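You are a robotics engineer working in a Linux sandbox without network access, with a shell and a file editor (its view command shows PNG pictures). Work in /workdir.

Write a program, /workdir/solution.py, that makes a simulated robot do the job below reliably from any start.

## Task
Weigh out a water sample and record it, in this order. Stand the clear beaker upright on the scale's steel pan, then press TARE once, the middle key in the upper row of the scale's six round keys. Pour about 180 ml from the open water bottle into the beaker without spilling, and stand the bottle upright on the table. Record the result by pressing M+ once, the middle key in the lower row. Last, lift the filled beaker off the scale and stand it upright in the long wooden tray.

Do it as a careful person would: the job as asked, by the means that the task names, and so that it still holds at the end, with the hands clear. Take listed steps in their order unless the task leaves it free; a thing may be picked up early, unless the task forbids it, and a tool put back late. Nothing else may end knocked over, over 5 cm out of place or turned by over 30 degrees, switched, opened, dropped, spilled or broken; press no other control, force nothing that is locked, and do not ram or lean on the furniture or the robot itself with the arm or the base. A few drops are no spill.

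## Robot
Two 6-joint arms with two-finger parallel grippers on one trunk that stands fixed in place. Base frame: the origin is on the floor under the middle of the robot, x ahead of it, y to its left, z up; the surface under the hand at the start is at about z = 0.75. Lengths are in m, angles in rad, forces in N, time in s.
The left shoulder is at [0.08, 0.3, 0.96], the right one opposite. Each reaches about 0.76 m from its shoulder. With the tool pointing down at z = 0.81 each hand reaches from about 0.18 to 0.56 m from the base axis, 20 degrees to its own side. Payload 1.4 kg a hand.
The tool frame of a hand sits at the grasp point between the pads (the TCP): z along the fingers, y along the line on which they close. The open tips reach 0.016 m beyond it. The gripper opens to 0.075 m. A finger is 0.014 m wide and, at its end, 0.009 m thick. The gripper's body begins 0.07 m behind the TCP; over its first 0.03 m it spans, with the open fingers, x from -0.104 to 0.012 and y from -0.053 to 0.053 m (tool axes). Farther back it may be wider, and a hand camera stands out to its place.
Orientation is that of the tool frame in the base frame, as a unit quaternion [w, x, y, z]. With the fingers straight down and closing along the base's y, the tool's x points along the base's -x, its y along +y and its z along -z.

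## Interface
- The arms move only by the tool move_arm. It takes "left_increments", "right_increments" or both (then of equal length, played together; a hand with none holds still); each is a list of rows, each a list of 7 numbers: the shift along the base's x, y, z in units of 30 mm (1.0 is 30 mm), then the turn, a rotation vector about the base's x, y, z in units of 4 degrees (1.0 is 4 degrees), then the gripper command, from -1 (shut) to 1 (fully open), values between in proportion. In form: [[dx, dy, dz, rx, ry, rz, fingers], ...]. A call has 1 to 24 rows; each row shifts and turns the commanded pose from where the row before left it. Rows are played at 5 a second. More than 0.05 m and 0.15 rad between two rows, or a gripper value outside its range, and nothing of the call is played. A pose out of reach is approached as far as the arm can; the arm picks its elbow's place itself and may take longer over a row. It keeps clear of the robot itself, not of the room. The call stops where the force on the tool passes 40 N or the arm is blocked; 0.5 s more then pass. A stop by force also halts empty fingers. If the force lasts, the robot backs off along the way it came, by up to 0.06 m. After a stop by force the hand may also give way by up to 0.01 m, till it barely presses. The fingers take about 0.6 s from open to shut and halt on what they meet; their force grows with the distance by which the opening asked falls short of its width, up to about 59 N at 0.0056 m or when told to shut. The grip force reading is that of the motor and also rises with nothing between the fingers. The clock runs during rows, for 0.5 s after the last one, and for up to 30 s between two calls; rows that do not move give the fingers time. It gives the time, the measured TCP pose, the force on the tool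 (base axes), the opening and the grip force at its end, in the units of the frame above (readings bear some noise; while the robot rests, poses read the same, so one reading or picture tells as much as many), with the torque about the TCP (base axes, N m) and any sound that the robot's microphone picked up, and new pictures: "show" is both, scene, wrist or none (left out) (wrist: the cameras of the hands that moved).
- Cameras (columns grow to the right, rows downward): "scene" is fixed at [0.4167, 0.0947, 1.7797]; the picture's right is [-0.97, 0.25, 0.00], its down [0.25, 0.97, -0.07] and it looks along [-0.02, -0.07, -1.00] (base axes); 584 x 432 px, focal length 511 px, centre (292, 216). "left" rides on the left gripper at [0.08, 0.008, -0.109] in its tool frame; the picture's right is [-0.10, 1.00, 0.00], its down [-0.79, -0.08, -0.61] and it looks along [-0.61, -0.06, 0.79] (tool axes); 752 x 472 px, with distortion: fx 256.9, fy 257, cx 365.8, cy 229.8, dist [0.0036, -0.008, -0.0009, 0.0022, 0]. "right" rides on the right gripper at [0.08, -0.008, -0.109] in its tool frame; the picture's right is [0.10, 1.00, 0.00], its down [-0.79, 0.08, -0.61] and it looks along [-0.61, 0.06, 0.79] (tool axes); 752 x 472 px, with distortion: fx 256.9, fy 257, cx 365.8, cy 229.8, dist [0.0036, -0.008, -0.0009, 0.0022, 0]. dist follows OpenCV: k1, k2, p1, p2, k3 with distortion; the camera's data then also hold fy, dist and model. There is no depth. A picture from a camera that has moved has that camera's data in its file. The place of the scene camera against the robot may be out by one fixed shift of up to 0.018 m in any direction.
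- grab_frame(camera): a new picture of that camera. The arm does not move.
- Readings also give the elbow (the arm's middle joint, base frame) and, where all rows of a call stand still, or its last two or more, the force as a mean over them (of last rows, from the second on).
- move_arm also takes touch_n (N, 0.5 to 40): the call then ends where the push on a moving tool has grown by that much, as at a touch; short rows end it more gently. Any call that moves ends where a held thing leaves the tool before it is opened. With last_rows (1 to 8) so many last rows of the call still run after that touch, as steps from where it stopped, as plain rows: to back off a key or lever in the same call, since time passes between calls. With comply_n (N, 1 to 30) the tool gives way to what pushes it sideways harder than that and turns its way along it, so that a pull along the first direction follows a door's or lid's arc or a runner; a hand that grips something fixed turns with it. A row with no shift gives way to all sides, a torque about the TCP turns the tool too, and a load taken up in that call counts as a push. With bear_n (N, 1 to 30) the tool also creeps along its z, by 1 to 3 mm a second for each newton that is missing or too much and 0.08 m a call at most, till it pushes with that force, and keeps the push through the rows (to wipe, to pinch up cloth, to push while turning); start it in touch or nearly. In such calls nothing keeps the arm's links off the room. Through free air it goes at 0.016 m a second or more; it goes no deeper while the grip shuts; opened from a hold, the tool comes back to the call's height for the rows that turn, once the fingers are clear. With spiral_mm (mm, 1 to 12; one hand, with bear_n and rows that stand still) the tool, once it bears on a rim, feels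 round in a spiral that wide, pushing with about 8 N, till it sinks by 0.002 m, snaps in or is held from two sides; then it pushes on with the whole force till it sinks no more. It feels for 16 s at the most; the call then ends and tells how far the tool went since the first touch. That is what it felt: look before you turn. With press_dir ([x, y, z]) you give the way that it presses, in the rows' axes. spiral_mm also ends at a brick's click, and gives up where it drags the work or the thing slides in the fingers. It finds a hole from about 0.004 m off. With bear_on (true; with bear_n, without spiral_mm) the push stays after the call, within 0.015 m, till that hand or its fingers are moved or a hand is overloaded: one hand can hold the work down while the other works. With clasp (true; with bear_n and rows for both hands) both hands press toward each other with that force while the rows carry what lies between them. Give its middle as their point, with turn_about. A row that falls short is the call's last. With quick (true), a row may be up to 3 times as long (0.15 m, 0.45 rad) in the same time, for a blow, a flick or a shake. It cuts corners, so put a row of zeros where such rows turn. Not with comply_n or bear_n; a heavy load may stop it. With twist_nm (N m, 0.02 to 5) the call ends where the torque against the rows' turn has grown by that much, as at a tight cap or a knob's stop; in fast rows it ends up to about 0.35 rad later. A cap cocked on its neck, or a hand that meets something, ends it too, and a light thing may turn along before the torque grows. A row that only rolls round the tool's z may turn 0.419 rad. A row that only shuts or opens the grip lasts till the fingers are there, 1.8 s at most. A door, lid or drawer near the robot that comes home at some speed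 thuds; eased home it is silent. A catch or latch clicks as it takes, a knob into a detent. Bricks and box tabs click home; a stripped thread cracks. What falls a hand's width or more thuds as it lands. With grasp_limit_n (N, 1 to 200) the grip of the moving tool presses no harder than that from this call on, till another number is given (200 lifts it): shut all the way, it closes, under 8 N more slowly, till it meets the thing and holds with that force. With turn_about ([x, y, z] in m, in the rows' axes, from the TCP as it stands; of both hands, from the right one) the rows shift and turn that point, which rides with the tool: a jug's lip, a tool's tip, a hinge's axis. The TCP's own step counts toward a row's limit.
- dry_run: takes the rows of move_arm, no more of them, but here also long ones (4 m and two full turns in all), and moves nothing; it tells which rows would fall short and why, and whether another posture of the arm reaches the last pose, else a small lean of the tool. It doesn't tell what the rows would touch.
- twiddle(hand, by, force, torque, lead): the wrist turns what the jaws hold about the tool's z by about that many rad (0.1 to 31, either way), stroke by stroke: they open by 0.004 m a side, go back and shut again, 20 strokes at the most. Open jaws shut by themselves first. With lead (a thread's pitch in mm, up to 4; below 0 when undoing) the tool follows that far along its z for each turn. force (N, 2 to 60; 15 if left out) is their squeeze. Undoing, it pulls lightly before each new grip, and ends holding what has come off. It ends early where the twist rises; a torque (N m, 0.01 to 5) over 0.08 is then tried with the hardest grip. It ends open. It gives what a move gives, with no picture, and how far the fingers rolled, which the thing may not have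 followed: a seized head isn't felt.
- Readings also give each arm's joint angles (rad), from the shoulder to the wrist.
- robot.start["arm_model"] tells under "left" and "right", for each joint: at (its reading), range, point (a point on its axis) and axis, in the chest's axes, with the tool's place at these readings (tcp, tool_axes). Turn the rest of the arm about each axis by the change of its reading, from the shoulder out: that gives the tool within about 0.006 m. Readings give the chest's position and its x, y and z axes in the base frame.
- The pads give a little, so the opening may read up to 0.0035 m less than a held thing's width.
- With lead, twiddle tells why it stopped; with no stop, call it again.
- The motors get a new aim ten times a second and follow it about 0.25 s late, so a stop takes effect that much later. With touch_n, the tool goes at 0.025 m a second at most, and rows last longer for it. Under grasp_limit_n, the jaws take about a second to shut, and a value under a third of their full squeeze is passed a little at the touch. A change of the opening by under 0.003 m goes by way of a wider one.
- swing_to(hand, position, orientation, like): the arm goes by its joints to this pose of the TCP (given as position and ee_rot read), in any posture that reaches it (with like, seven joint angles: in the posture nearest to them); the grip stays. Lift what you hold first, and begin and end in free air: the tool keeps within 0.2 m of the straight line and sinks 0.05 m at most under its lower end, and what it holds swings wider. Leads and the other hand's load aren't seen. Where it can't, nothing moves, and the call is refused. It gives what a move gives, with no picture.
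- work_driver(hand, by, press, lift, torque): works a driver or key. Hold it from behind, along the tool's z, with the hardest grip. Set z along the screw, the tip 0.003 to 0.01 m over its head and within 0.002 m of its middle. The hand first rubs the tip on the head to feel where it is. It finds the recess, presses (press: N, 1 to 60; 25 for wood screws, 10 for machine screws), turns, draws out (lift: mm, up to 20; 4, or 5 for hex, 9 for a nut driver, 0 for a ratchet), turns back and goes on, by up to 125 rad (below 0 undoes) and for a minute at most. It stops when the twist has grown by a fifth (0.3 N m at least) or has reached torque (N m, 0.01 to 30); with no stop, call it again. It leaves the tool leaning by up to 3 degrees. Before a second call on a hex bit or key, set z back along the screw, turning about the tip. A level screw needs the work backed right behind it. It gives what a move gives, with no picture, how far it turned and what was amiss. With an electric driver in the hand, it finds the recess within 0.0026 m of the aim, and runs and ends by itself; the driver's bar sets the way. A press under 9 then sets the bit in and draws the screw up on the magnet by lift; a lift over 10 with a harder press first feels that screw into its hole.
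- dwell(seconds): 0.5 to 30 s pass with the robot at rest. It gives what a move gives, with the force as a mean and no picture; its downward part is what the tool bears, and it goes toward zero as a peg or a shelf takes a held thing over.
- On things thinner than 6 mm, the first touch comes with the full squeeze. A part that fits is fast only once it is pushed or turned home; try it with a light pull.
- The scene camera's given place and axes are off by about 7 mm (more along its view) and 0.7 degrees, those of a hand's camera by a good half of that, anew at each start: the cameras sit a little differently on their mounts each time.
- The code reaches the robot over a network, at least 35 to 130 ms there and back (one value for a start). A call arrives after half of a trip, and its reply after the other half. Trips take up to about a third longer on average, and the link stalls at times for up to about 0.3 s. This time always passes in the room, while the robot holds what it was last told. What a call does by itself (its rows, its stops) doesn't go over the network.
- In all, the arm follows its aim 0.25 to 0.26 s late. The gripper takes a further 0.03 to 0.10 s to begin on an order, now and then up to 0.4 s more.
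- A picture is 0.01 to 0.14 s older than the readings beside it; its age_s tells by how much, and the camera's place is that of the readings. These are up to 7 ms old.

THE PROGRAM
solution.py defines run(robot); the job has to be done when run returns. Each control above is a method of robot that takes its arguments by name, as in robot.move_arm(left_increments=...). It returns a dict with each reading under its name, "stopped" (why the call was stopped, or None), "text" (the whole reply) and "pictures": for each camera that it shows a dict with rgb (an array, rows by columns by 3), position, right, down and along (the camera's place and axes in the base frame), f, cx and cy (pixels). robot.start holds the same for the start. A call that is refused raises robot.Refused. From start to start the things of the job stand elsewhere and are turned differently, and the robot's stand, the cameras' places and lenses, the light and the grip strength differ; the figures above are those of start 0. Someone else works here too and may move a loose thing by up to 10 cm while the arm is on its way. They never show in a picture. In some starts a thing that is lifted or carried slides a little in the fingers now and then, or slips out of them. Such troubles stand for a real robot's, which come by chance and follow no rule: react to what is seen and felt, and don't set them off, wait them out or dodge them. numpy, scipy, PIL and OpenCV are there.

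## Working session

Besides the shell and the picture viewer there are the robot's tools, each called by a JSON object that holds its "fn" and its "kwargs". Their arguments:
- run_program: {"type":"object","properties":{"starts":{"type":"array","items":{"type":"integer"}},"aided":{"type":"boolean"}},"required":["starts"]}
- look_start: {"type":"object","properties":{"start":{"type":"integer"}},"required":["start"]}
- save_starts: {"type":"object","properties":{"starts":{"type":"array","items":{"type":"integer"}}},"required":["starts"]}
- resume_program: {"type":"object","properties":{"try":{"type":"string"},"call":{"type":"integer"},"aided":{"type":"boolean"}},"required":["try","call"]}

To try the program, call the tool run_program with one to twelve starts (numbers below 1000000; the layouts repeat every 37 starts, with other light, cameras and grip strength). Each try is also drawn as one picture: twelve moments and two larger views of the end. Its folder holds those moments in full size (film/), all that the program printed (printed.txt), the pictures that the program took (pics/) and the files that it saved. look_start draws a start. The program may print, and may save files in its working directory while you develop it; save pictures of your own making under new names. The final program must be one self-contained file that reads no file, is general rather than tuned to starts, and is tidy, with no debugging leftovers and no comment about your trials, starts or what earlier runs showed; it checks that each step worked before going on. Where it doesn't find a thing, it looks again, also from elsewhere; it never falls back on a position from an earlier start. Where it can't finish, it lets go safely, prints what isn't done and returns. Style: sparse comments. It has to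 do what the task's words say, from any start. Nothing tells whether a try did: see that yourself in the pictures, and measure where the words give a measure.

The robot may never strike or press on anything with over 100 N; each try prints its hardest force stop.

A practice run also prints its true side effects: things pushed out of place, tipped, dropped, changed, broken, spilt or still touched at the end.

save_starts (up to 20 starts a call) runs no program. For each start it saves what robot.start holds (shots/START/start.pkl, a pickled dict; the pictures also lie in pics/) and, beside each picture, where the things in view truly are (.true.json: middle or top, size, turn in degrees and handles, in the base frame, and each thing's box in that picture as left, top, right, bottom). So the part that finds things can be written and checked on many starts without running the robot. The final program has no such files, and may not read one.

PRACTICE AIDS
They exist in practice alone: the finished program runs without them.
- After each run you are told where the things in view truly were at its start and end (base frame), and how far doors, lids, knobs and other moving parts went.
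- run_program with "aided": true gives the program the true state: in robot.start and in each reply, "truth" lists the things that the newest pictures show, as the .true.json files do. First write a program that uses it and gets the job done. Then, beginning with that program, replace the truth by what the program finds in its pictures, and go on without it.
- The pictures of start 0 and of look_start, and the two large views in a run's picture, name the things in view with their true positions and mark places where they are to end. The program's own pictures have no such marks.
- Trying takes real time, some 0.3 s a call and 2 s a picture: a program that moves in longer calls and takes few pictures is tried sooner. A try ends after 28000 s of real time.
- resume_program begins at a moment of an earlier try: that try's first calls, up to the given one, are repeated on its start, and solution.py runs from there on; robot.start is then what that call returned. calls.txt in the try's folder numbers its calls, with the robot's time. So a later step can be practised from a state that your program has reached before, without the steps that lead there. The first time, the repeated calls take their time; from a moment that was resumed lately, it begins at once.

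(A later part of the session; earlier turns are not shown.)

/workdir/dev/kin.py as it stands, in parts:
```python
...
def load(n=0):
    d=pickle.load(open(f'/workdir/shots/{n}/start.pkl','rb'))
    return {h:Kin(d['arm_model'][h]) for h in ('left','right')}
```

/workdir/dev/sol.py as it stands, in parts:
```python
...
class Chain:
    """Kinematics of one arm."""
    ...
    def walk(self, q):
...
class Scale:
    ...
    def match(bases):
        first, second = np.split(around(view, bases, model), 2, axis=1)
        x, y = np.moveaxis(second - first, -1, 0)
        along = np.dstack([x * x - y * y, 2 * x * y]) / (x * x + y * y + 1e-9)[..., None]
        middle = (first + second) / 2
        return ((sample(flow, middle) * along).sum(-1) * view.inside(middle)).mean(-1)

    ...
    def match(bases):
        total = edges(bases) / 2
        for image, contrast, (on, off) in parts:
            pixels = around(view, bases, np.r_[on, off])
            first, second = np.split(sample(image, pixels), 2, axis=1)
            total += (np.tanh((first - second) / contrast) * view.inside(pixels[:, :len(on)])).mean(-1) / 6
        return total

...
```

```bash
cd /workdir; ls runs/024_start55 runs/024_start55/* | head -80; cat runs/024_start55/out.txt 2>/dev/null | head -120; cat dev/dbg.py
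```

```text
runs/024_start55/calls.txt
runs/024_start55/film.png
runs/024_start55/joints.pkl
runs/024_start55/log.pkl
runs/024_start55/out.txt
runs/024_start55/printed.txt
runs/024_start55/solution.py
runs/024_start55/v001.png
runs/024_start55/v002.png
runs/024_start55/v003.png
runs/024_start55/v004.png
runs/024_start55/v005.png
runs/024_start55/v006.png
runs/024_start55/v007.png
runs/024_start55/v008.png
runs/024_start55/v009.png
runs/024_start55/v010.png
runs/024_start55/v011.png
runs/024_start55/v012.png
runs/024_start55/v013.png
runs/024_start55/v014.png
runs/024_start55/v015.png
runs/024_start55/v016.png
runs/024_start55/v017.png
runs/024_start55/v018.png
runs/024_start55/v019.png
runs/024_start55/v020.png
runs/024_start55/v021.png
runs/024_start55/v022.png
runs/024_start55/v023.png
runs/024_start55/v024.png
runs/024_start55/v025.png
runs/024_start55/v026.png
runs/024_start55/v027.png
runs/024_start55/v028.png
runs/024_start55/v029.png
runs/024_start55/v030.png
runs/024_start55/v031.png
runs/024_start55/v032.png
runs/024_start55/v033.png
runs/024_start55/v034.png
runs/024_start55/v035.png
runs/024_start55/v036.png
runs/024_start55/v037.png
runs/024_start55/v038.png
runs/024_start55/v039.png
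runs/024_start55/v040.png
runs/024_start55/v041.png
runs/024_start55/v042.png
runs/024_start55/v043.png
runs/024_start55/v044.png

runs/024_start55:
calls.txt
film
film.png
joints.pkl
log.pkl
out.txt
pics
printed.txt
solution.py
v001.png
v002.png
v003.png
v004.png
v005.png
v006.png
v007.png
v008.png
v009.png
v010.png
v011.png
v012.png
v013.png
v014.png
v015.png
v016.png
v017.png
v018.png
[0 0s] == survey
[1 2s]    l 7 at [ 398  296 1015] err [-0.8 -1.4  0.2] [0.1 0.1 0.1] gap 0.0749 F [1.5, 0.2, -1.5]
[2 4s]    r 7 at [ 398 -301 1016] err [-0.7 -0.7  0.9] [-0.   0.2  0. ] gap 0.0752 F [0.5, -0.9, -2.4]
[3 7s]    r 11 at [ 452 -199 1016] err [2.  1.4 0.6] [ 0.1 -0.3  0.1] gap 0.0752 F [-6.3, -0.7, -3.3]
[5 10s]    r 5 at [ 514 -177 1018] err [0.8 1.9 2.6] [ 0.1 -0.4  0.2] gap 0.0752 F [0.8, -0.8, 0.8]
[6 10s] panel right 0.8 0.54 off [-2.24  5.06 -2.71 -0.02 -0.56 -0.05]
[7 13s]    r 7 at [ 436  -63 1015] err [-3.1 -1.   0.2] [-0.  -0.1  0.3] gap 0.0752 F [-2.3, -2.1, -1.5]
[8 13s] panel right 0.79 0.56 off [-0.73 -0.63 -2.02  0.71 -0.29 -0.07]
[9 16s]    r 9 at [ 437 -105 1013] err [-0.8 -0.2 -1.9] [-0.3  0.3 -0.2] gap 0.0752 F [2.3, 1.6, -0.5]
[10 16s] panel right 0.94 0.77 off [ 3.3  -2.05  2.95  0.57 -0.28 -0.22]
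[11 19s]    r 9 at [ 388 -306 1015] err [-2.  -0.8  0.4] [-0.   0.3  0.1] gap 0.0752 F [-0.1, 0.5, -1.1]
[12 19s] panel right 0.73 0.44 off [ 4.29 -2.06 -2.57  0.81 -0.05 -0.12]
[12 19s] == survey left
[13 23s]    l 12 at [ 375    5 1015] err [-0.9  0.8  0.1] [ 0.   0.2 -0.1] gap 0.0749 F [-2.7, 5.3, -3.9]
[14 23s] panel left 0.64 0.56 off [ 13.73 -28.11  44.87  -4.6   -3.83  -0.07]
[15 27s]    l 7 at [ 342 -110 1016] err [1.1 0.6 1.2] [ 0.1  0.  -0. ] gap 0.0749 F [1.2, -3.1, 1.4]
[16 27s] panel left 0.94 0.66 off [ 1.36  2.39  5.22 -0.17 -0.04  0.33]
[17 30s]    l 5 at [ 389  -61 1013] err [ 0.5 -1.7 -2.1] [ 0.1  0.1 -0.2] gap 0.0749 F [3.0, -4.9, 2.1]
[18 30s] panel left 0.93 0.69 off [-0.1   3.15 -0.96 -0.07  0.5   0.32]
[19 32s]    l 5 at [ 355   10 1014] err [-1.1 -1.3 -1.3] [ 0.1  0.2 -0. ] gap 0.0749 F [3.2, -3.8, 2.9]
[20 32s] panel left 0.87 0.62 off [-1.22  0.38 -2.3   0.23  0.5   0.04]
[21 36s]    l 11 at [ 341  270 1015] err [-0.7 -0.2 -0.2] [-0.1  0.2 -0.2] gap 0.0749 F [3.2, -0.3, 2.1]
[22 36s] no panel 0.37
[22 36s] state [-0.88  0.51  0.53  5.4   0.49  1.84] [-1.84  2.11  4.09] [-0.28  0.49  0.26  3.18 -1.88 -2.96] [ 1.9  -0.54  1.92] [636.31  55.69 819.99] 1.1136403381478954
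[22 36s] FOUND bottle search [482. -87. 749.] match 0.48 error [-2.3 -0.3 -0.6]
[22 36s] FOUND beaker search [612. -83. 747.] match 0.42 error [-1.3 -0.8 -3.1]
[22 36s] == bottle stage 0
[23 70s]    l 14 at [ 323  -87 1014] err [ 1.   0.2 -0.2] [ 0.1 -0.  -0.1] gap 0.0749 F [-1.2, 6.1, -4.0]
[24 70s] FOUND bottle wide [486. -88. 749.] match 0.6 error [ 2.2 -1.3 -0.6]
[24 70s] == bottle stage 1
[25 73s]    l 5 at [346 -88 947] err [-0.3  0.3 -2.2] [0.4 0.3 0. ] gap 0.0749 F [1.4, -2.4, -0.2]
[26 73s] FOUND bottle wide [484. -87. 753.] match 0.7 error [0.2 0.2 3.4]
[26 73s] == bottle stage 2
[27 77s]    l 8 at [394 -87 893] err [-0.7 -0.  -0.5] [ 0.3  0.2 -0.2] gap 0.0749 F [-0.3, -1.6, 1.5]
[28 77s] FOUND bottle near [483. -83. 754.] match 0.71 error [-1.3  3.7  3.9]
[28 77s] == bottle stage 3
[29 79s]    l 6 at [430 -83 852] err [-1.2  0.9 -0.4] [ 0.1 -0.   0.1] gap 0.0749 F [-0.7, 0.3, 2.5]
[30 79s] FOUND bottle near [480. -83. 755.] match 0.56 error [-3.8  3.7  4.9]
[30 79s] == bottle in
[30 79s] grip 0 75 0.088
[31 81s]    l 5 at [445 -85 846] err [-0.3 -1.9  2.6] [-0.1  0.   0.1] gap 0.0749 F [-3.3, 3.1, 3.7]
[32 82s]    l 2 at [445 -83 843] err [ 0.3 -0.9  1.9] [0.3 0.2 0.1] gap 0.0749 F [-3.2, 2.9, 2.1]
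[33 84s]    l 7 at [483 -82 843] err [ 0.4 -0.8  2.2] [-0.5 -0.   0.1] gap 0.0749 F [-2.9, 4.1, 1.9]
[35 87s]    l 5 at [484 -84 843] err [ 1.3 -2.6  2.2] [-0.2  0.  -0.5] gap 0.0609 F [-1.7, 3.5, 1.9]
[36 87s] HELD bottle [484. -87. 751.] tilt 0 slide in tool [ 2.7 -3.9  4.8] fresh
[36 87s] == bottle lift
[37 89s]    l 7 at [485 -84 866] err [ 0.7  0.2 -2. ] [ 0.4  0.2 -0.3] gap 0.0609 F [-0.7, 0.7, -5.4]
[38 89s] track 0.98 [0. 0. 0. 0. 0. 0.]
[38 89s] HELD bottle [483. -87. 769.] tilt 1 slide in tool [ 7.9 -4.1  4.4] fresh
[39 92s]    l 9 at [485 -85 978] err [ 1.2 -0.7 -1.5] [-0.2 -0.1 -0.1] gap 0.0609 F [3.2, -3.3, -5.0]
[40 92s] track 0.96 [0. 0. 0. 0. 0. 0.]
[40 92s] HELD bottle [483. -87. 882.] tilt 0 slide in tool [ 7.6 -3.3  3.9] fresh
[41 98s]    l 24 at [595 358 984] err [ -5.6 -24.8   4. ] [ 0.5 -0.9  1.8] gap 0.0609 F [-7.4, -3.0, -4.1]
[42 99s]    l 5 at [602 383 985] err [1.1 0.5 4.7] [ 0.4 -1.   0.1] gap 0.0609 F [-5.2, -2.7, -4.4]
[43 99s] track 0.92 [0. 0. 0. 0. 0. 0.]
[43 99s] HELD bottle [600. 383. 893.] tilt 1 slide in tool [ 2.9 -1.7  2.9] fresh
[43 99s] == bottle down
[44 103s]    l 13 at [600 382 859] err [-1.2 -0.4  1.2] [ 0.5 -0.3 -0. ] gap 0.0609 F [-2.0, -1.7, -2.2]
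[44 103s] HELD bottle [599. 382. 768.] tilt 0 slide in tool [ 2.2 -1.2  3.9] fresh
[45 105s]    l 8 at [600 382 841] err [-0.7 -0.8  5.3] [ 0.4 -0.8 -0.3] gap 0.0609 F [-4.3, -1.9, -0.4]
[46 107s]    l 9 at [601 382 838] err [-0.5 -0.2  2. ] [ 0.3 -0.6 -0.3] gap 0.0609 F [-3.5, -1.1, 4.1]
[46 107s] HELD bottle [601. 382. 751.] tilt 0 slide in tool [-2.3 -0.7  4. ] fresh
[47 109s]    l 4 at [601 382 839] err [ 0.2 -0.3  1. ] [-0.1 -0.1  0.1] gap 0.0609 F [-3.9, -1.7, 2.7]
[48 110s]    l 5 at [601 382 839] err [ 0.3 -0.5  1.3] [-0.  -0.1  0. ] gap 0.075 F [-1.1, -1.1, 1.1]
[48 110s] == bottle stage 3
[49 112s]    l 7 at [557 377 848] err [  6.6 -29.8  -0.4] [ 0.  -0.1 -3.3] gap 0.075 F [6.3, -6.7, -2.0] the left forearm leant on something, up to 12 N
[50 112s] FOUND bottle near [592. 366. 750.] match 0.2 error [29.1 -0.2 -2.1]
[50 112s] SETBACK the bottle is not where it was
[50 112s] == let go
[51 115s]    l 6 at [557 377 848] err [  6.5 -29.8  -0.4] [ 0.  -0.1 -3.3] gap 0.075 F [6.8, -6.2, -1.5] the left forearm leant on something, up to 9 N
[52 116s]    l 4 at [558 372 847] err [ 0.5 -4.8 -0.7] [-0.1  0.1 -0.4] gap 0.075 F [-1.3, -3.0, 0.4] the left forearm leant on something, up to 9 N
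[53 118s]    l 5 at [558 372 847] err [ 0.5 -4.8 -0.7] [-0.1  0.1 -0.4] gap 0.075 F [-1.4, -2.4, 0.1]
[53 118s] == withdraw
[54 120s]    l 8 at [522 370 857] err [  5.  -27.5 -15.3] [ 0.8  1.7 -2.5] gap 0.075 F [9.8, -8.5, -6.5] the left forearm leant on something, up to 15 N
[55 121s]    l 7 at [487 362 861] err [   0.8  -51.1 -154. ] [-11.   -8.9  -1.7] gap 0.075 F [-0.6, -1.8, 1.1] the left forearm leant on something, up to 32 N stops so far: 1 stopped in row 4 (left hand): the arm was blocked (hand on something outside); the commanded pose is now the measured one
[56 122s] SETBACK the left arm did not get there (stopped in row 4 (left hand): the arm was blocked (hand on something outside); the commanded pose is now the measured one)
[56 122s] == let go
[57 124s]    l 6 at [487 362 861] err [-0.2 -0.5 -0.3] [-0.   0.1 -0.2] gap 0.075 F [0.2, -1.2, 1.1] stops so far: 1
[58 125s]    l 4 at [487 361 860] err [-0.1 -0.5 -0.3] [ 0.  0. -0.] gap 0.075 F [-0.4, -0.1, -0.5] stops so far: 1
[59 127s]    l 5 at [487 361 860] err [-0.1 -0.5 -0.3] [ 0.  0. -0.] gap 0.075 F [-0.8, 0.0, -0.8] stops so far: 1
[59 127s] == withdraw
[60 129s]    l 8 at [446 352 875] err [ -1.8 -31.3 -10.9] [-1.   2.3 -4. ] gap 0.075 F [7.6, -9.2, -2.2] the left forearm leant on something, up to 14 N stops so far: 1
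[61 131s]    l 7 at [394 364 981] err [-23.4 -37.1 -33.5] [-4.7  9.3 -3.6] gap 0.075 F [1.1, -9.8, -6.9] the left forearm leant on something, up to 27 N stops so far: 1
[62 132s]    r 4 at [ 381 -302 1014] err [ 0.9 -2.  -0.6] [-0.2  0.4 -0.1] gap 0.0752 F [3.0, -0.8, 1.2] the left forearm leant on something, up to 14 N stops so far: 1
[63 136s]    l 17 at [ 378    1 1014] err [ 1.   0.8 -0.6] [-0.3 -0.1 -0.1] gap 0.075 F [-2.2, 6.3, -3.6] the left forearm leant on something, up to 14 N stops so far: 1
[64 136s] panel left 0.93 0.65 off [-1.13 -0.89  0.12  0.06 -0.   -0.18]
[65 139s]    l 6 at [ 340 -111 1019] err [ 0.6 -1.2  3.7] [-0.3 -0.1  0.1] gap 0.075 F [0.2, -1.6, 1.0] stops so far: 1
[66 139s] panel left 0.93 0.67 off [-1.42 -0.41  3.07 -0.23  0.1  -0.11]
[67 141s]    l 5 at [ 389  -58 1015] err [ 0.8  1.6 -0.3] [0.1 0.2 0.1] gap 0.075 F [2.0, -3.5, 1.6] stops so far: 1
[68 141s] panel left 0.95 0.67 off [ 0.11  2.25  0.6  -0.19  0.3   0.16]
[69 143s]    l 5 at [ 356    9 1013] err [-0.4 -1.6 -1.8] [-0.1  0.5 -0.1] gap 0.075 F [3.3, -5.0, 1.5] stops so far: 1
[70 143s] panel left 0.93 0.61 off [-0.24  0.2  -1.28 -0.04  0.26  0.04]
[71 147s]    l 11 at [ 342  270 1016] err [0.8 0.7 0.6] [-0.3  0.3 -0.2] gap 0.075 F [1.7, -1.4, 2.4] stops so far: 1
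[72 147s] poor panel 0.42 0.43
[72 147s] FOUND bottle search [468.  43. 745.] match 0.11 error [ -52.9 -306.4   -6.1]
[72 147s] == bottle stage 0
[73 161s]    l 10 at [ 309   45 1012] err [1.1 1.1 1.2] [0.1 0.3 0.2] gap 0.075 F [-0.3, 2.9, -1.3] stops so far: 1
[74 161s] FOUND bottle wide [520.  53. 747.] match 0.18 error [  -1.4 -296.4   -4.1]
[74 161s] SETBACK the bottle is not where it was
[74 161s] == let go
[75 165s]    l 6 at [ 309   44 1012] err [1.  1.  1.2] [0.1 0.3 0.2] gap 0.075 F [0.4, 1.9, -1.6] stops so far: 1
[76 166s]    l 4 at [ 310   45 1012] err [0.7 0.7 0.5] [-0.   0.   0.1] gap 0.075 F [-0.2, 0.4, 0.0] stops so far: 1
[77 168s]    l 5 at [ 310   45 1012] err [0.7 0.7 0.5] [-0.   0.   0.1] gap 0.075 F [0.1, -0.9, 0.6] stops so far: 1
[77 168s] == withdraw
[78 169s]    r 3 at [ 380 -301 1014] err [ 0.2 -1.3 -0.6] [-0.3  0.4  0.1] gap 0.0752 F [1.6, -0.2, 0.0] stops so far: 1
[79 170s]    l 5 at [ 377   -1 1016] err [-0.3 -1.6  1.4] [-0.3  0.1 -0.3] gap 0.075 F [-2.6, 4.4, -2.8] stops so far: 1
[80 170s] panel left 0.92 0.66 off [ 0.55  1.72 -2.26  0.12  0.2   0.08]
[81 173s]    l 6 at [ 343 -112 1015] err [ 3.5 -2.1  0. ] [-0.5 -0.3  0.2] gap 0.075 F [2.1, -2.9, 2.1] stops so far: 1
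[82 173s] panel left 0.95 0.67 off [-2.86 -0.72  3.72 -0.18  0.1  -0.17]
[83 175s]    l 5 at [ 389  -59 1013] err [ 0.5 -0.  -2. ] [ 0.2 -0.  -0. ] gap 0.075 F [1.4, -3.0, 1.1] stops so far: 1
[84 175s] panel left 0.95 0.68 off [-0.13  1.55  0.34 -0.2   0.25  0.09]
[85 178s]    l 5 at [ 356    9 1015] err [-0.1 -0.9  0.1] [-0.3  0.1  0.1] gap 0.075 F [5.2, -7.1, 4.4] stops so far: 1
[86 178s] panel left 0.92 0.61 off [-0.43 -0.21 -1.15  0.03  0.2  -0.08]
[87 182s]    l 11 at [ 336  269 1014] err [-3.7 -0.2 -1.2] [-0.1  0.5 -0.2] gap 0.075 F [1.2, -1.0, 0.3] stops so far: 1
[88 182s] poor panel 0.41 0.41
[88 182s] FOUND bottle search [495.  40. 751.] match 0.11 error [ -24.8 -310.3   -1.1]
[88 182s] == bottle stage 0
[89 195s]    l 10 at [ 335   40 1015] err [-0.3  0.2 -0.9] [-0.   0.1 -0. ] gap 0.075 F [-1.0, 3.7, -2.6] stops so far: 1
[90 195s] FOUND bottle wide [512.  53. 748.] match 0.17 error [  -7.8 -297.3   -4.1]
[90 195s] SETBACK the bottle is not where it was


import pickle as _pickle, traceback as _tb, time as _time
np.set_printoptions(precision=2, suppress=True, linewidth=200)
_OUT = []
_LOG = []
_J = []
_S = dict(truth={}, tag='', clock=0, n=0, job=None, reply=None)


def note(*a):
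    if not _OUT: _OUT.append(open('out.txt', 'w') if _S['job'] is not None or _S['n'] else None)
    print(f"[{_S['n']} {_S['clock']:.0f}s]", *a, file=_OUT[0], flush=True)


def tag(t):
    _S['tag'] = t
    note('==', t)


def trace(arm, reply, rows):
    e = apart(arm.planned, arm.pose)
    extra = [ln for ln in reply['text'].split('\n') if not ln.startswith(('left_', 'right_', 'chest', 'clock', 'left joints', 'right joints'))]
    note('  ', arm.hand[0], rows, 'at', (arm.pose[:3, 3] * 1000).round().astype(int), 'err', (e[:3] * 1000).round(1), np.degrees(e[3:]).round(1), 'gap', arm.gap, 'F', reply[arm.hand + '_ft_force'], *[x for x in extra if not x.startswith('head pan')])
    _J.append(dict(n=_S['n'], hand=arm.hand, tag=_S['tag'], q=arm.q, goal=arm.goal, command=arm.command, way=arm.way, force=arm.force, point=arm.point, rows=rows))


def keep(view):
    if not _S['n']: return
    j = _S['job']
    _LOG.append(dict(n=_S['n'], tag=_S['tag'], hand=view.arm.hand, png=cv2.imencode('.png', view.rgb.astype(np.uint8), [cv2.IMWRITE_PNG_COMPRESSION, 1])[1], q=view.q, gap=view.gap, pose=view.pose, tool=view.tool, focal=view.focal, centre=view.centre,
                     distortion=view.distortion, truth={k: dict(v) for k, v in _S['truth'].items()}, fresh=[t['name'] for t in _S['reply'].get('truth', [])], state=j.scale.state.copy(), clock=_S['clock']))
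    l = _LOG[-1]
    l['file'] = f"v{len(_LOG):03d}.png"
    open(l['file'], 'wb').write(l.pop('png').tobytes())


def true_place(name):
    T = _S['truth']
    return _S['job'].scale.at(np.array(T[name]['centre']) - T['tare key']['centre'] + [0, -.0009, .0011])


_NAMES = dict(beaker='lab beaker', bottle='water bottle')
_HALF = dict(beaker=0.047, bottle=0.106)


def true_base(thing):
    return true_place(_NAMES[thing.name]) - _HALF[thing.name] * Z


def report(thing, place, match, what):
    T = _S['truth']
    e = ((place - true_base(thing)) * 1000).round(1) if 'tare key' in T and _NAMES[thing.name] in T else ''
    note('FOUND', thing.name, what, (place * 1000).round(), 'match', round(match, 2), 'error', e)


def tell(arm, thing):
    if not _S['truth']: return
    if thing.name == 'beaker': arm.look()
    t = _S['truth'][_NAMES[thing.name]]
    mid = apply(thing.in_hand, _HALF[thing.name] * Z)
    note('HELD', thing.name, (true_base(thing) * 1000).round(), 'tilt', t.get('tilt'), 'slide in tool', ((apply(inv(arm.pose), true_place(_NAMES[thing.name])) - mid) * 1000).round(1), 'fresh' if _NAMES[thing.name] in [t['name'] for t in _S['reply'].get('truth', [])] else 'stale')


def keys():
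    return {k: t['now'] for k, t in _S['truth'].items() if k.endswith('key') and t.get('now', 0) > 0.00005}


def tip_report(job, key):
    view = job.right.look()
    T = align_panel(view, job.scale.panel, (2, 1))[0]
    note('tip', (apply(inv(T), apply(view.tool, PRESS_POINT)) - on_panel(key)) * 1000, keys(), 'clicks', job.right.clicks)


def pour_report(job, tilt, flow):
    t = _S['truth'].get('water bottle')
    extra = ''
    if t:
        mid = apply(job.left.pose @ job.bottle.in_hand, 0.106 * Z)
        extra = (t.get('tilt'), ((true_place('water bottle') - mid) * 1000).round(1), {k: v for k, v in _S['truth']['lab beaker'].items() if k not in ('name', 'centre', 'tilt', 'yaw', 'size', 'foot_top_z', 'box')})
    note('POUR', round(_S['clock'], 2), 'tilt', round(tilt, 1), 'grams', job.grams, 'flow', round(flow, 1), *extra)


def tray_report(spot, heading, match, hand):
    T = _S['truth']
    e = (((spot - true_place('wooden weight tray')) * 1000).round(1), T['wooden weight tray']['yaw']) if 'wooden weight tray' in T else ''
    note('TRAY', hand, (spot * 1000).round(), heading, 'match', round(match, 2), 'error', *e)


class _Proxy:
    def __init__(s, robot):
        s.robot, s.start, s.Refused = robot, robot.start, robot.Refused
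        for t in s.start.get('truth', []): _S['truth'][t['name']] = t

    def __getattr__(s, name):
        def call(**k):
            r = getattr(s.robot, name)(**k)
            _S['n'] += 1
            _S['clock'] = r.get('clock', _S['clock'])
            _S['reply'] = r
            for t in r.get('truth', []): _S['truth'][t['name']] = t
            return r
        return call


_run = run


def run(robot):
    t0 = _time.process_time()
    try:
        _run(_Proxy(robot))
    except Exception:
        note(_tb.format_exc())
        print(_tb.format_exc()[-600:])
    finally:
        for l in _LOG:
            arm = getattr(_S['job'], l['hand'])
            l['final_pose'], l['final_state'], l['mount'] = arm.chain.pose(l['q'] + arm.offset) @ arm.mount, _S['job'].scale.state, arm.mount
        _pickle.dump(_LOG, open('log.pkl', 'wb'))
        _pickle.dump(_J, open('joints.pkl', 'wb'))
        note('cpu', round(_time.process_time() - t0))
```

View /workdir/runs/024_start59/film.png

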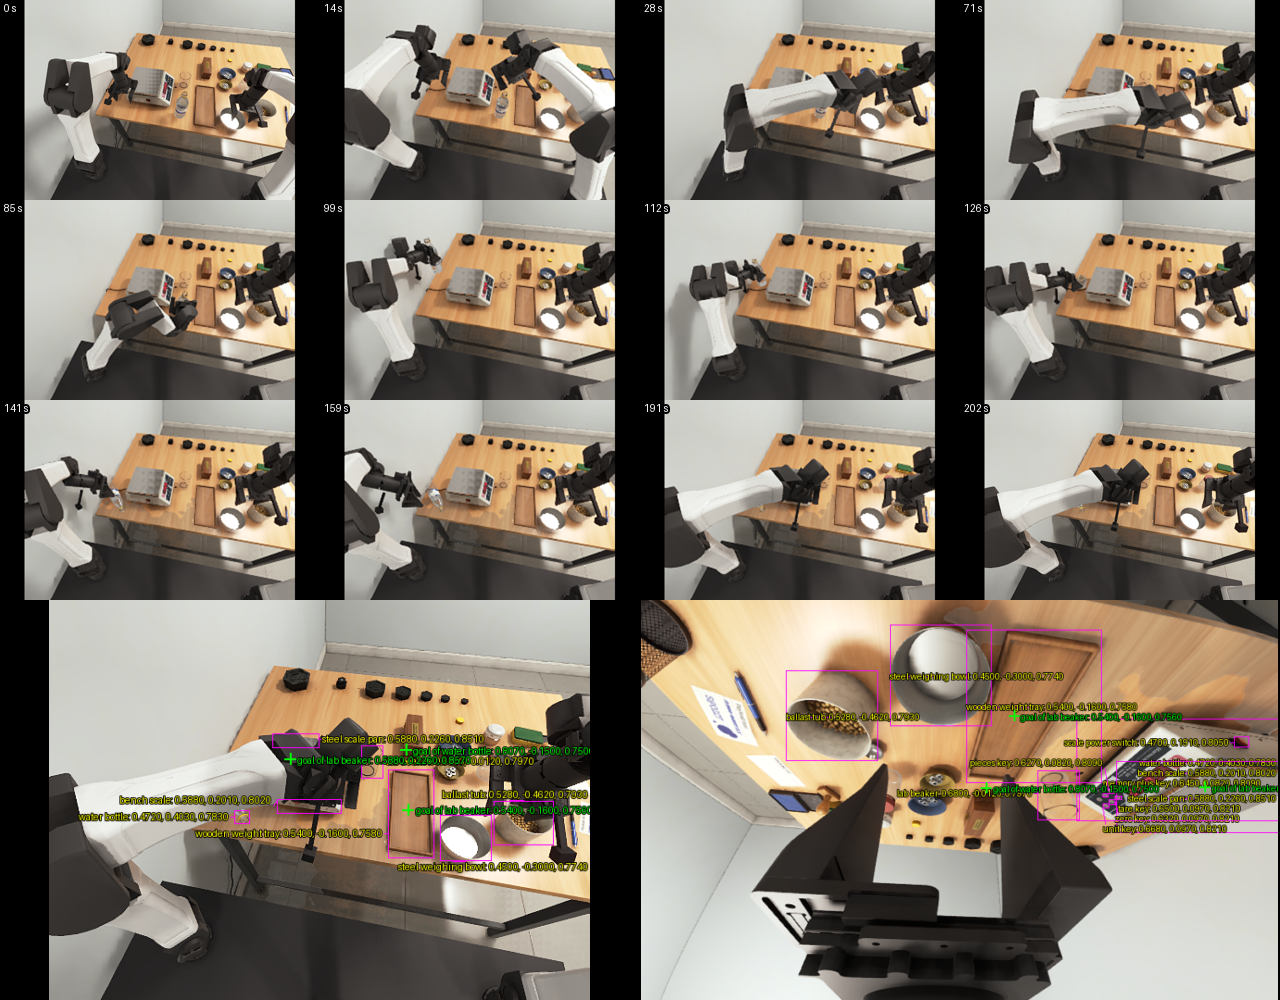

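```bash
cd /workdir/dev; cat t84.py; cat fake.py | head -150; grep -l "leant" ../runs/*/out.txt | head -30
```

```text
import pickle,glob,numpy as np,sys
from sol import *
S=pickle.load(open('/workdir/shots/0/start.pkl','rb'))
C={h:Chain(S['arm_model'][h],S['chest position']) for h in('left','right')}
for d in sorted(glob.glob(f'/workdir/runs/{sys.argv[1]}*')):
    J=pickle.load(open(d+'/joints.pkl','rb'));o=[];tag=None
    for j in J:
        if not j['force'].any(): continue
        s=np.degrees(C[j['hand']].jacobian(j['goal'],j['point'])[:3].T@j['force']/Arm.STIFFNESS);e=np.abs(np.degrees(j['command']-j['q']))
        if j['tag']!=tag: o.append([j['tag'],0,0,0]);tag=j['tag']
        o[-1][1]=max(o[-1][1],np.abs(s).max())
        if e.max()>o[-1][2]: o[-1][2:]=e.max(),e.argmax()+1
    print(d[-7:],' '.join(f"{t.replace('bottle ','b').replace('beaker ','g')}:{a:.1f}/{b:.1f}j{k}" for t,a,b,k in o if b>3))
# kinematic stand-in for a quick check of the motion plan
import sol,pickle,json,glob,sys,numpy as np,io,contextlib
from sol import *
NAMES=dict(beaker='lab beaker',bottle='water bottle')
class Fake:
    class Refused(Exception): pass
    def __init__(f,s):
        f.start=pickle.load(open(f'../shots/{s}/start.pkl','rb'))
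        f.T0={t['name']:t for g in glob.glob(f'../shots/{s}/pics/*.true.json') for t in json.load(open(g))['things']}
        f.r=dict(f.start);f.calls=f.pics=0
    def move_arm(f,**k):
        f.calls+=1;j=sol._S['job'];f.r['text']='';f.r['clock']=f.calls*1.0
        for b in j.scale.arms:
            h=b.hand;rows=k.get(h+'_increments',[])
            for r in rows:
                r=np.array(r);assert norm(r[:3])*.03<.05 and norm(r[3:6])*rad(4)<.15
            if not rows: continue
            T=b.chain.pose(b.goal);x,y,z,w=Rotation.from_matrix(T[:3,:3]).as_quat()
            th=j.bottle if h=='left' else j.beaker
            f.r.update({h+'_position':T[:3,3],h+'_ee_rot':[w,x,y,z],h+'_joint angles':np.insert(b.goal,2,0),h+'_finger_gap':.075 if b.grip>0 else th.width})
            if sol._S['tag']=='press' and norm(b.force)>1.5: f.r['text']='heard: click'
        return dict(f.r)
    def dwell(f,**k): return dict(f.r)
    def grab_frame(f,camera):
        f.pics+=1
        b=getattr(sol._S['job'],camera);p=dict(f.start['pictures'][camera]);C=b.chain.pose(b.q)@b.given_mount
        p.update(position=C[:3,3],right=C[:3,0],down=C[:3,1],along=C[:3,2]);return dict(pictures={camera:p})
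def see(self,view):
    self.state[24:27]=F.T0['tare key']['centre'];self.adopt(self.state);return self.panel
Scale.see=see
def search(self,thing,views): thing.place=np.r_[F.T0[NAMES[thing.name]]['centre'][:2]+SHIFT[thing.name],TABLE]
Job.search=search
def loc(matcher,views,centre,reach):
    v=views[0];j=sol._S['job'];hs=(0,.095) if matcher is beaker_match else (.059,.106)
    px=v.project(centre+np.outer(hs,Z))
    if not v.inside(px).all(): print(' ',sol._S['tag'],'not in view',px[:,1].round())
    return centre.copy(),1
sol.locate=loc
sol.find_tray=lambda *a:frame(turn(Z*rad(F.T0['wooden weight tray']['yaw'])),np.r_[F.T0['wooden weight tray']['centre'][:2]+SHIFT['beaker'][::-1]*.5,.756])
sol.track_label=lambda v,a,b:(b,1)
sol.time.sleep=lambda s:None
sol.find_fingertips=lambda v:None
def disp(view,panel):
    j=sol._S['job'];t=sol._S['tag']
    if t=='check pan' and not j.tared: return 98
    if j.left.held is None or t=='press': return int(F.g)
    tilt=np.degrees(np.arccos((j.left.pose@j.bottle.in_hand)[2,2]));F.g=max(F.g,np.interp(tilt,(76,80,90),(0,60,280)));return int(F.g)
sol.read_display=disp
for n in('tip_report','pour_report','tray_report','report','trace','keep','tell'): setattr(sol,n,lambda *a:None)
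sol.note=lambda *a: print(' ',sol._S['tag'],*a,end=';') if a[0] in('SETBACK','FAILED') or (a[0]=='grip' and sol._S['tag']=='bottle in') or (a[0]=='little room' and a[1]<.115) else None
old=Arm.trace
def tr(self,targets,**k):
    old(self,targets,**k);m=norm(apart(self.planned,targets[-1])[:3]);r=np.minimum(self.goal-self.chain.low,self.chain.high-self.goal)
    if m>.001 or r.min()<.07: print(' ',sol._S['tag'],self.hand,'miss',round(m,3),'room',r.round(2))
Arm.trace=tr
oldp=Arm.play
def pl(self,commands,options):
    oldp(self,commands,options)
    s=np.degrees(np.abs(commands[-1]-(self.goal if self.command is commands[-1] and len(commands)<24 else commands[-1]))).max()
    s=np.degrees(np.abs(self.chain.jacobian(commands[-1]-self.sag(self.force),self.point)[:3].T@self.force/self.STIFFNESS)).max()
    if s>4.45: print(' ',sol._S['tag'],'strain %.1f'%s,len(commands),end=';')
Arm.play=pl
rng=np.random.default_rng(0)
for s in [int(a) for a in sys.argv[1].split(',')] if sys.argv[1]!='all' else range(37):
    F=Fake(s);F.g=0;SHIFT={k:rng.uniform(-1,1,2)*float(sys.argv[2]) if len(sys.argv)>2 else np.zeros(2) for k in NAMES}
    print('\nstart',s,end=' ');print(end='',*([np.add(F.T0[n]['centre'][:2],SHIFT[k]) for k,n in NAMES.items()] if len(sys.argv)>2 else []))
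    with contextlib.redirect_stdout(io.StringIO()) as o: sol._run(F)
    print(''.join(l for l in o.getvalue().splitlines(True) if not l.startswith('Done')),end='')
print(F.calls,F.pics)
../runs/007_start0/out.txt
../runs/014_start9/out.txt
../runs/015_start5/out.txt
../runs/019_start54/out.txt
../runs/024_start55/out.txt
../runs/024_start57/out.txt
../runs/024_start58/out.txt
../runs/024_start59/out.txt
../runs/024_start60/out.txt
../runs/024_start61/out.txt
../runs/024_start62/out.txt
../runs/024_start64/out.txt
```

```bash
cd /workdir/dev; cat > t85.py <<'E'
import sys, pickle, glob, re, numpy as np
from sol import *
np.set_printoptions(precision=3, suppress=True, linewidth=200)
st = pickle.load(open('../shots/0/start.pkl','rb'))
print(st['arm_model']['left'])
ch = Chain(st['arm_model']['left'], st['chest position'])
for d in sorted(glob.glob(f'../runs/{sys.argv[1]}_*')):
    J = pickle.load(open(d+'/joints.pkl','rb'))
    lines = {int(m.group(1)): l for l in open(d+'/out.txt') if (m:=re.match(r'\[(\d+) \d+s\]    l ', l))}
    print(d)
    best=None
    for j in J:
        if j['hand']!='left': continue
        T,p,a = ch.walk(j['q'])
        l = lines.get(j['n'],'')
        lean = 'leant' in l
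        if p[:,1].max()>0.5 and j['n']<int(sys.argv[2]):
            print('  ',j['n'], j['tag'], 'LEAN' if lean else '    ', 'q', np.degrees(j['q']).round(0), 'j1err', np.degrees(j['q'][0]-j['goal'][0]).round(1), 'elbow', p[2], 'p3', p[3], 'p4', p[4])
E
python t85.py 024 56 | head -120
```

```text
{'at': [-0.00436, 0.46548, 0.0, 1.62612, 1.05104, 1.56486, -0.00559], 'range': [[-2.58309, 3.01942], [-1.53589, 2.05949], [0.0, 0.0], [0.03491, 3.05433], [-1.53589, 1.53589], [0.03491, 3.10669], [-2.05949, 2.05949]], 'point': [[0.06, 0.3, -0.0409], [0.08, 0.3001, 0.0], [0.08, 0.3001, 0.0], [0.1985, 0.3006, 0.2359], [0.4409, 0.3016, 0.1661], [0.4803, 0.3018, 0.092], [0.4407, 0.3015, 0.0568]], 'axis': [[0.0, 0.0, -1.0], [-0.0044, 1.0, 0.0], [0.0, 0.0, 0.0], [-0.0044, 1.0, 0.0], [-0.0044, 1.0, 0.0], [1.0, 0.0044, -0.001], [0.001, 0.0059, 1.0]], 'slides': [False, False, False, False, False, False, False], 'tcp': [0.3966, 0.3007, -0.0742], 'tool_axes': [[-1.0, 0.0011, 0.001], [0.0011, 1.0, -0.0059], [-0.001, -0.0059, -1.0]]}
../runs/024_start55
../runs/024_start57
../runs/024_start58
../runs/024_start59
../runs/024_start60
../runs/024_start61
../runs/024_start62
../runs/024_start64
```

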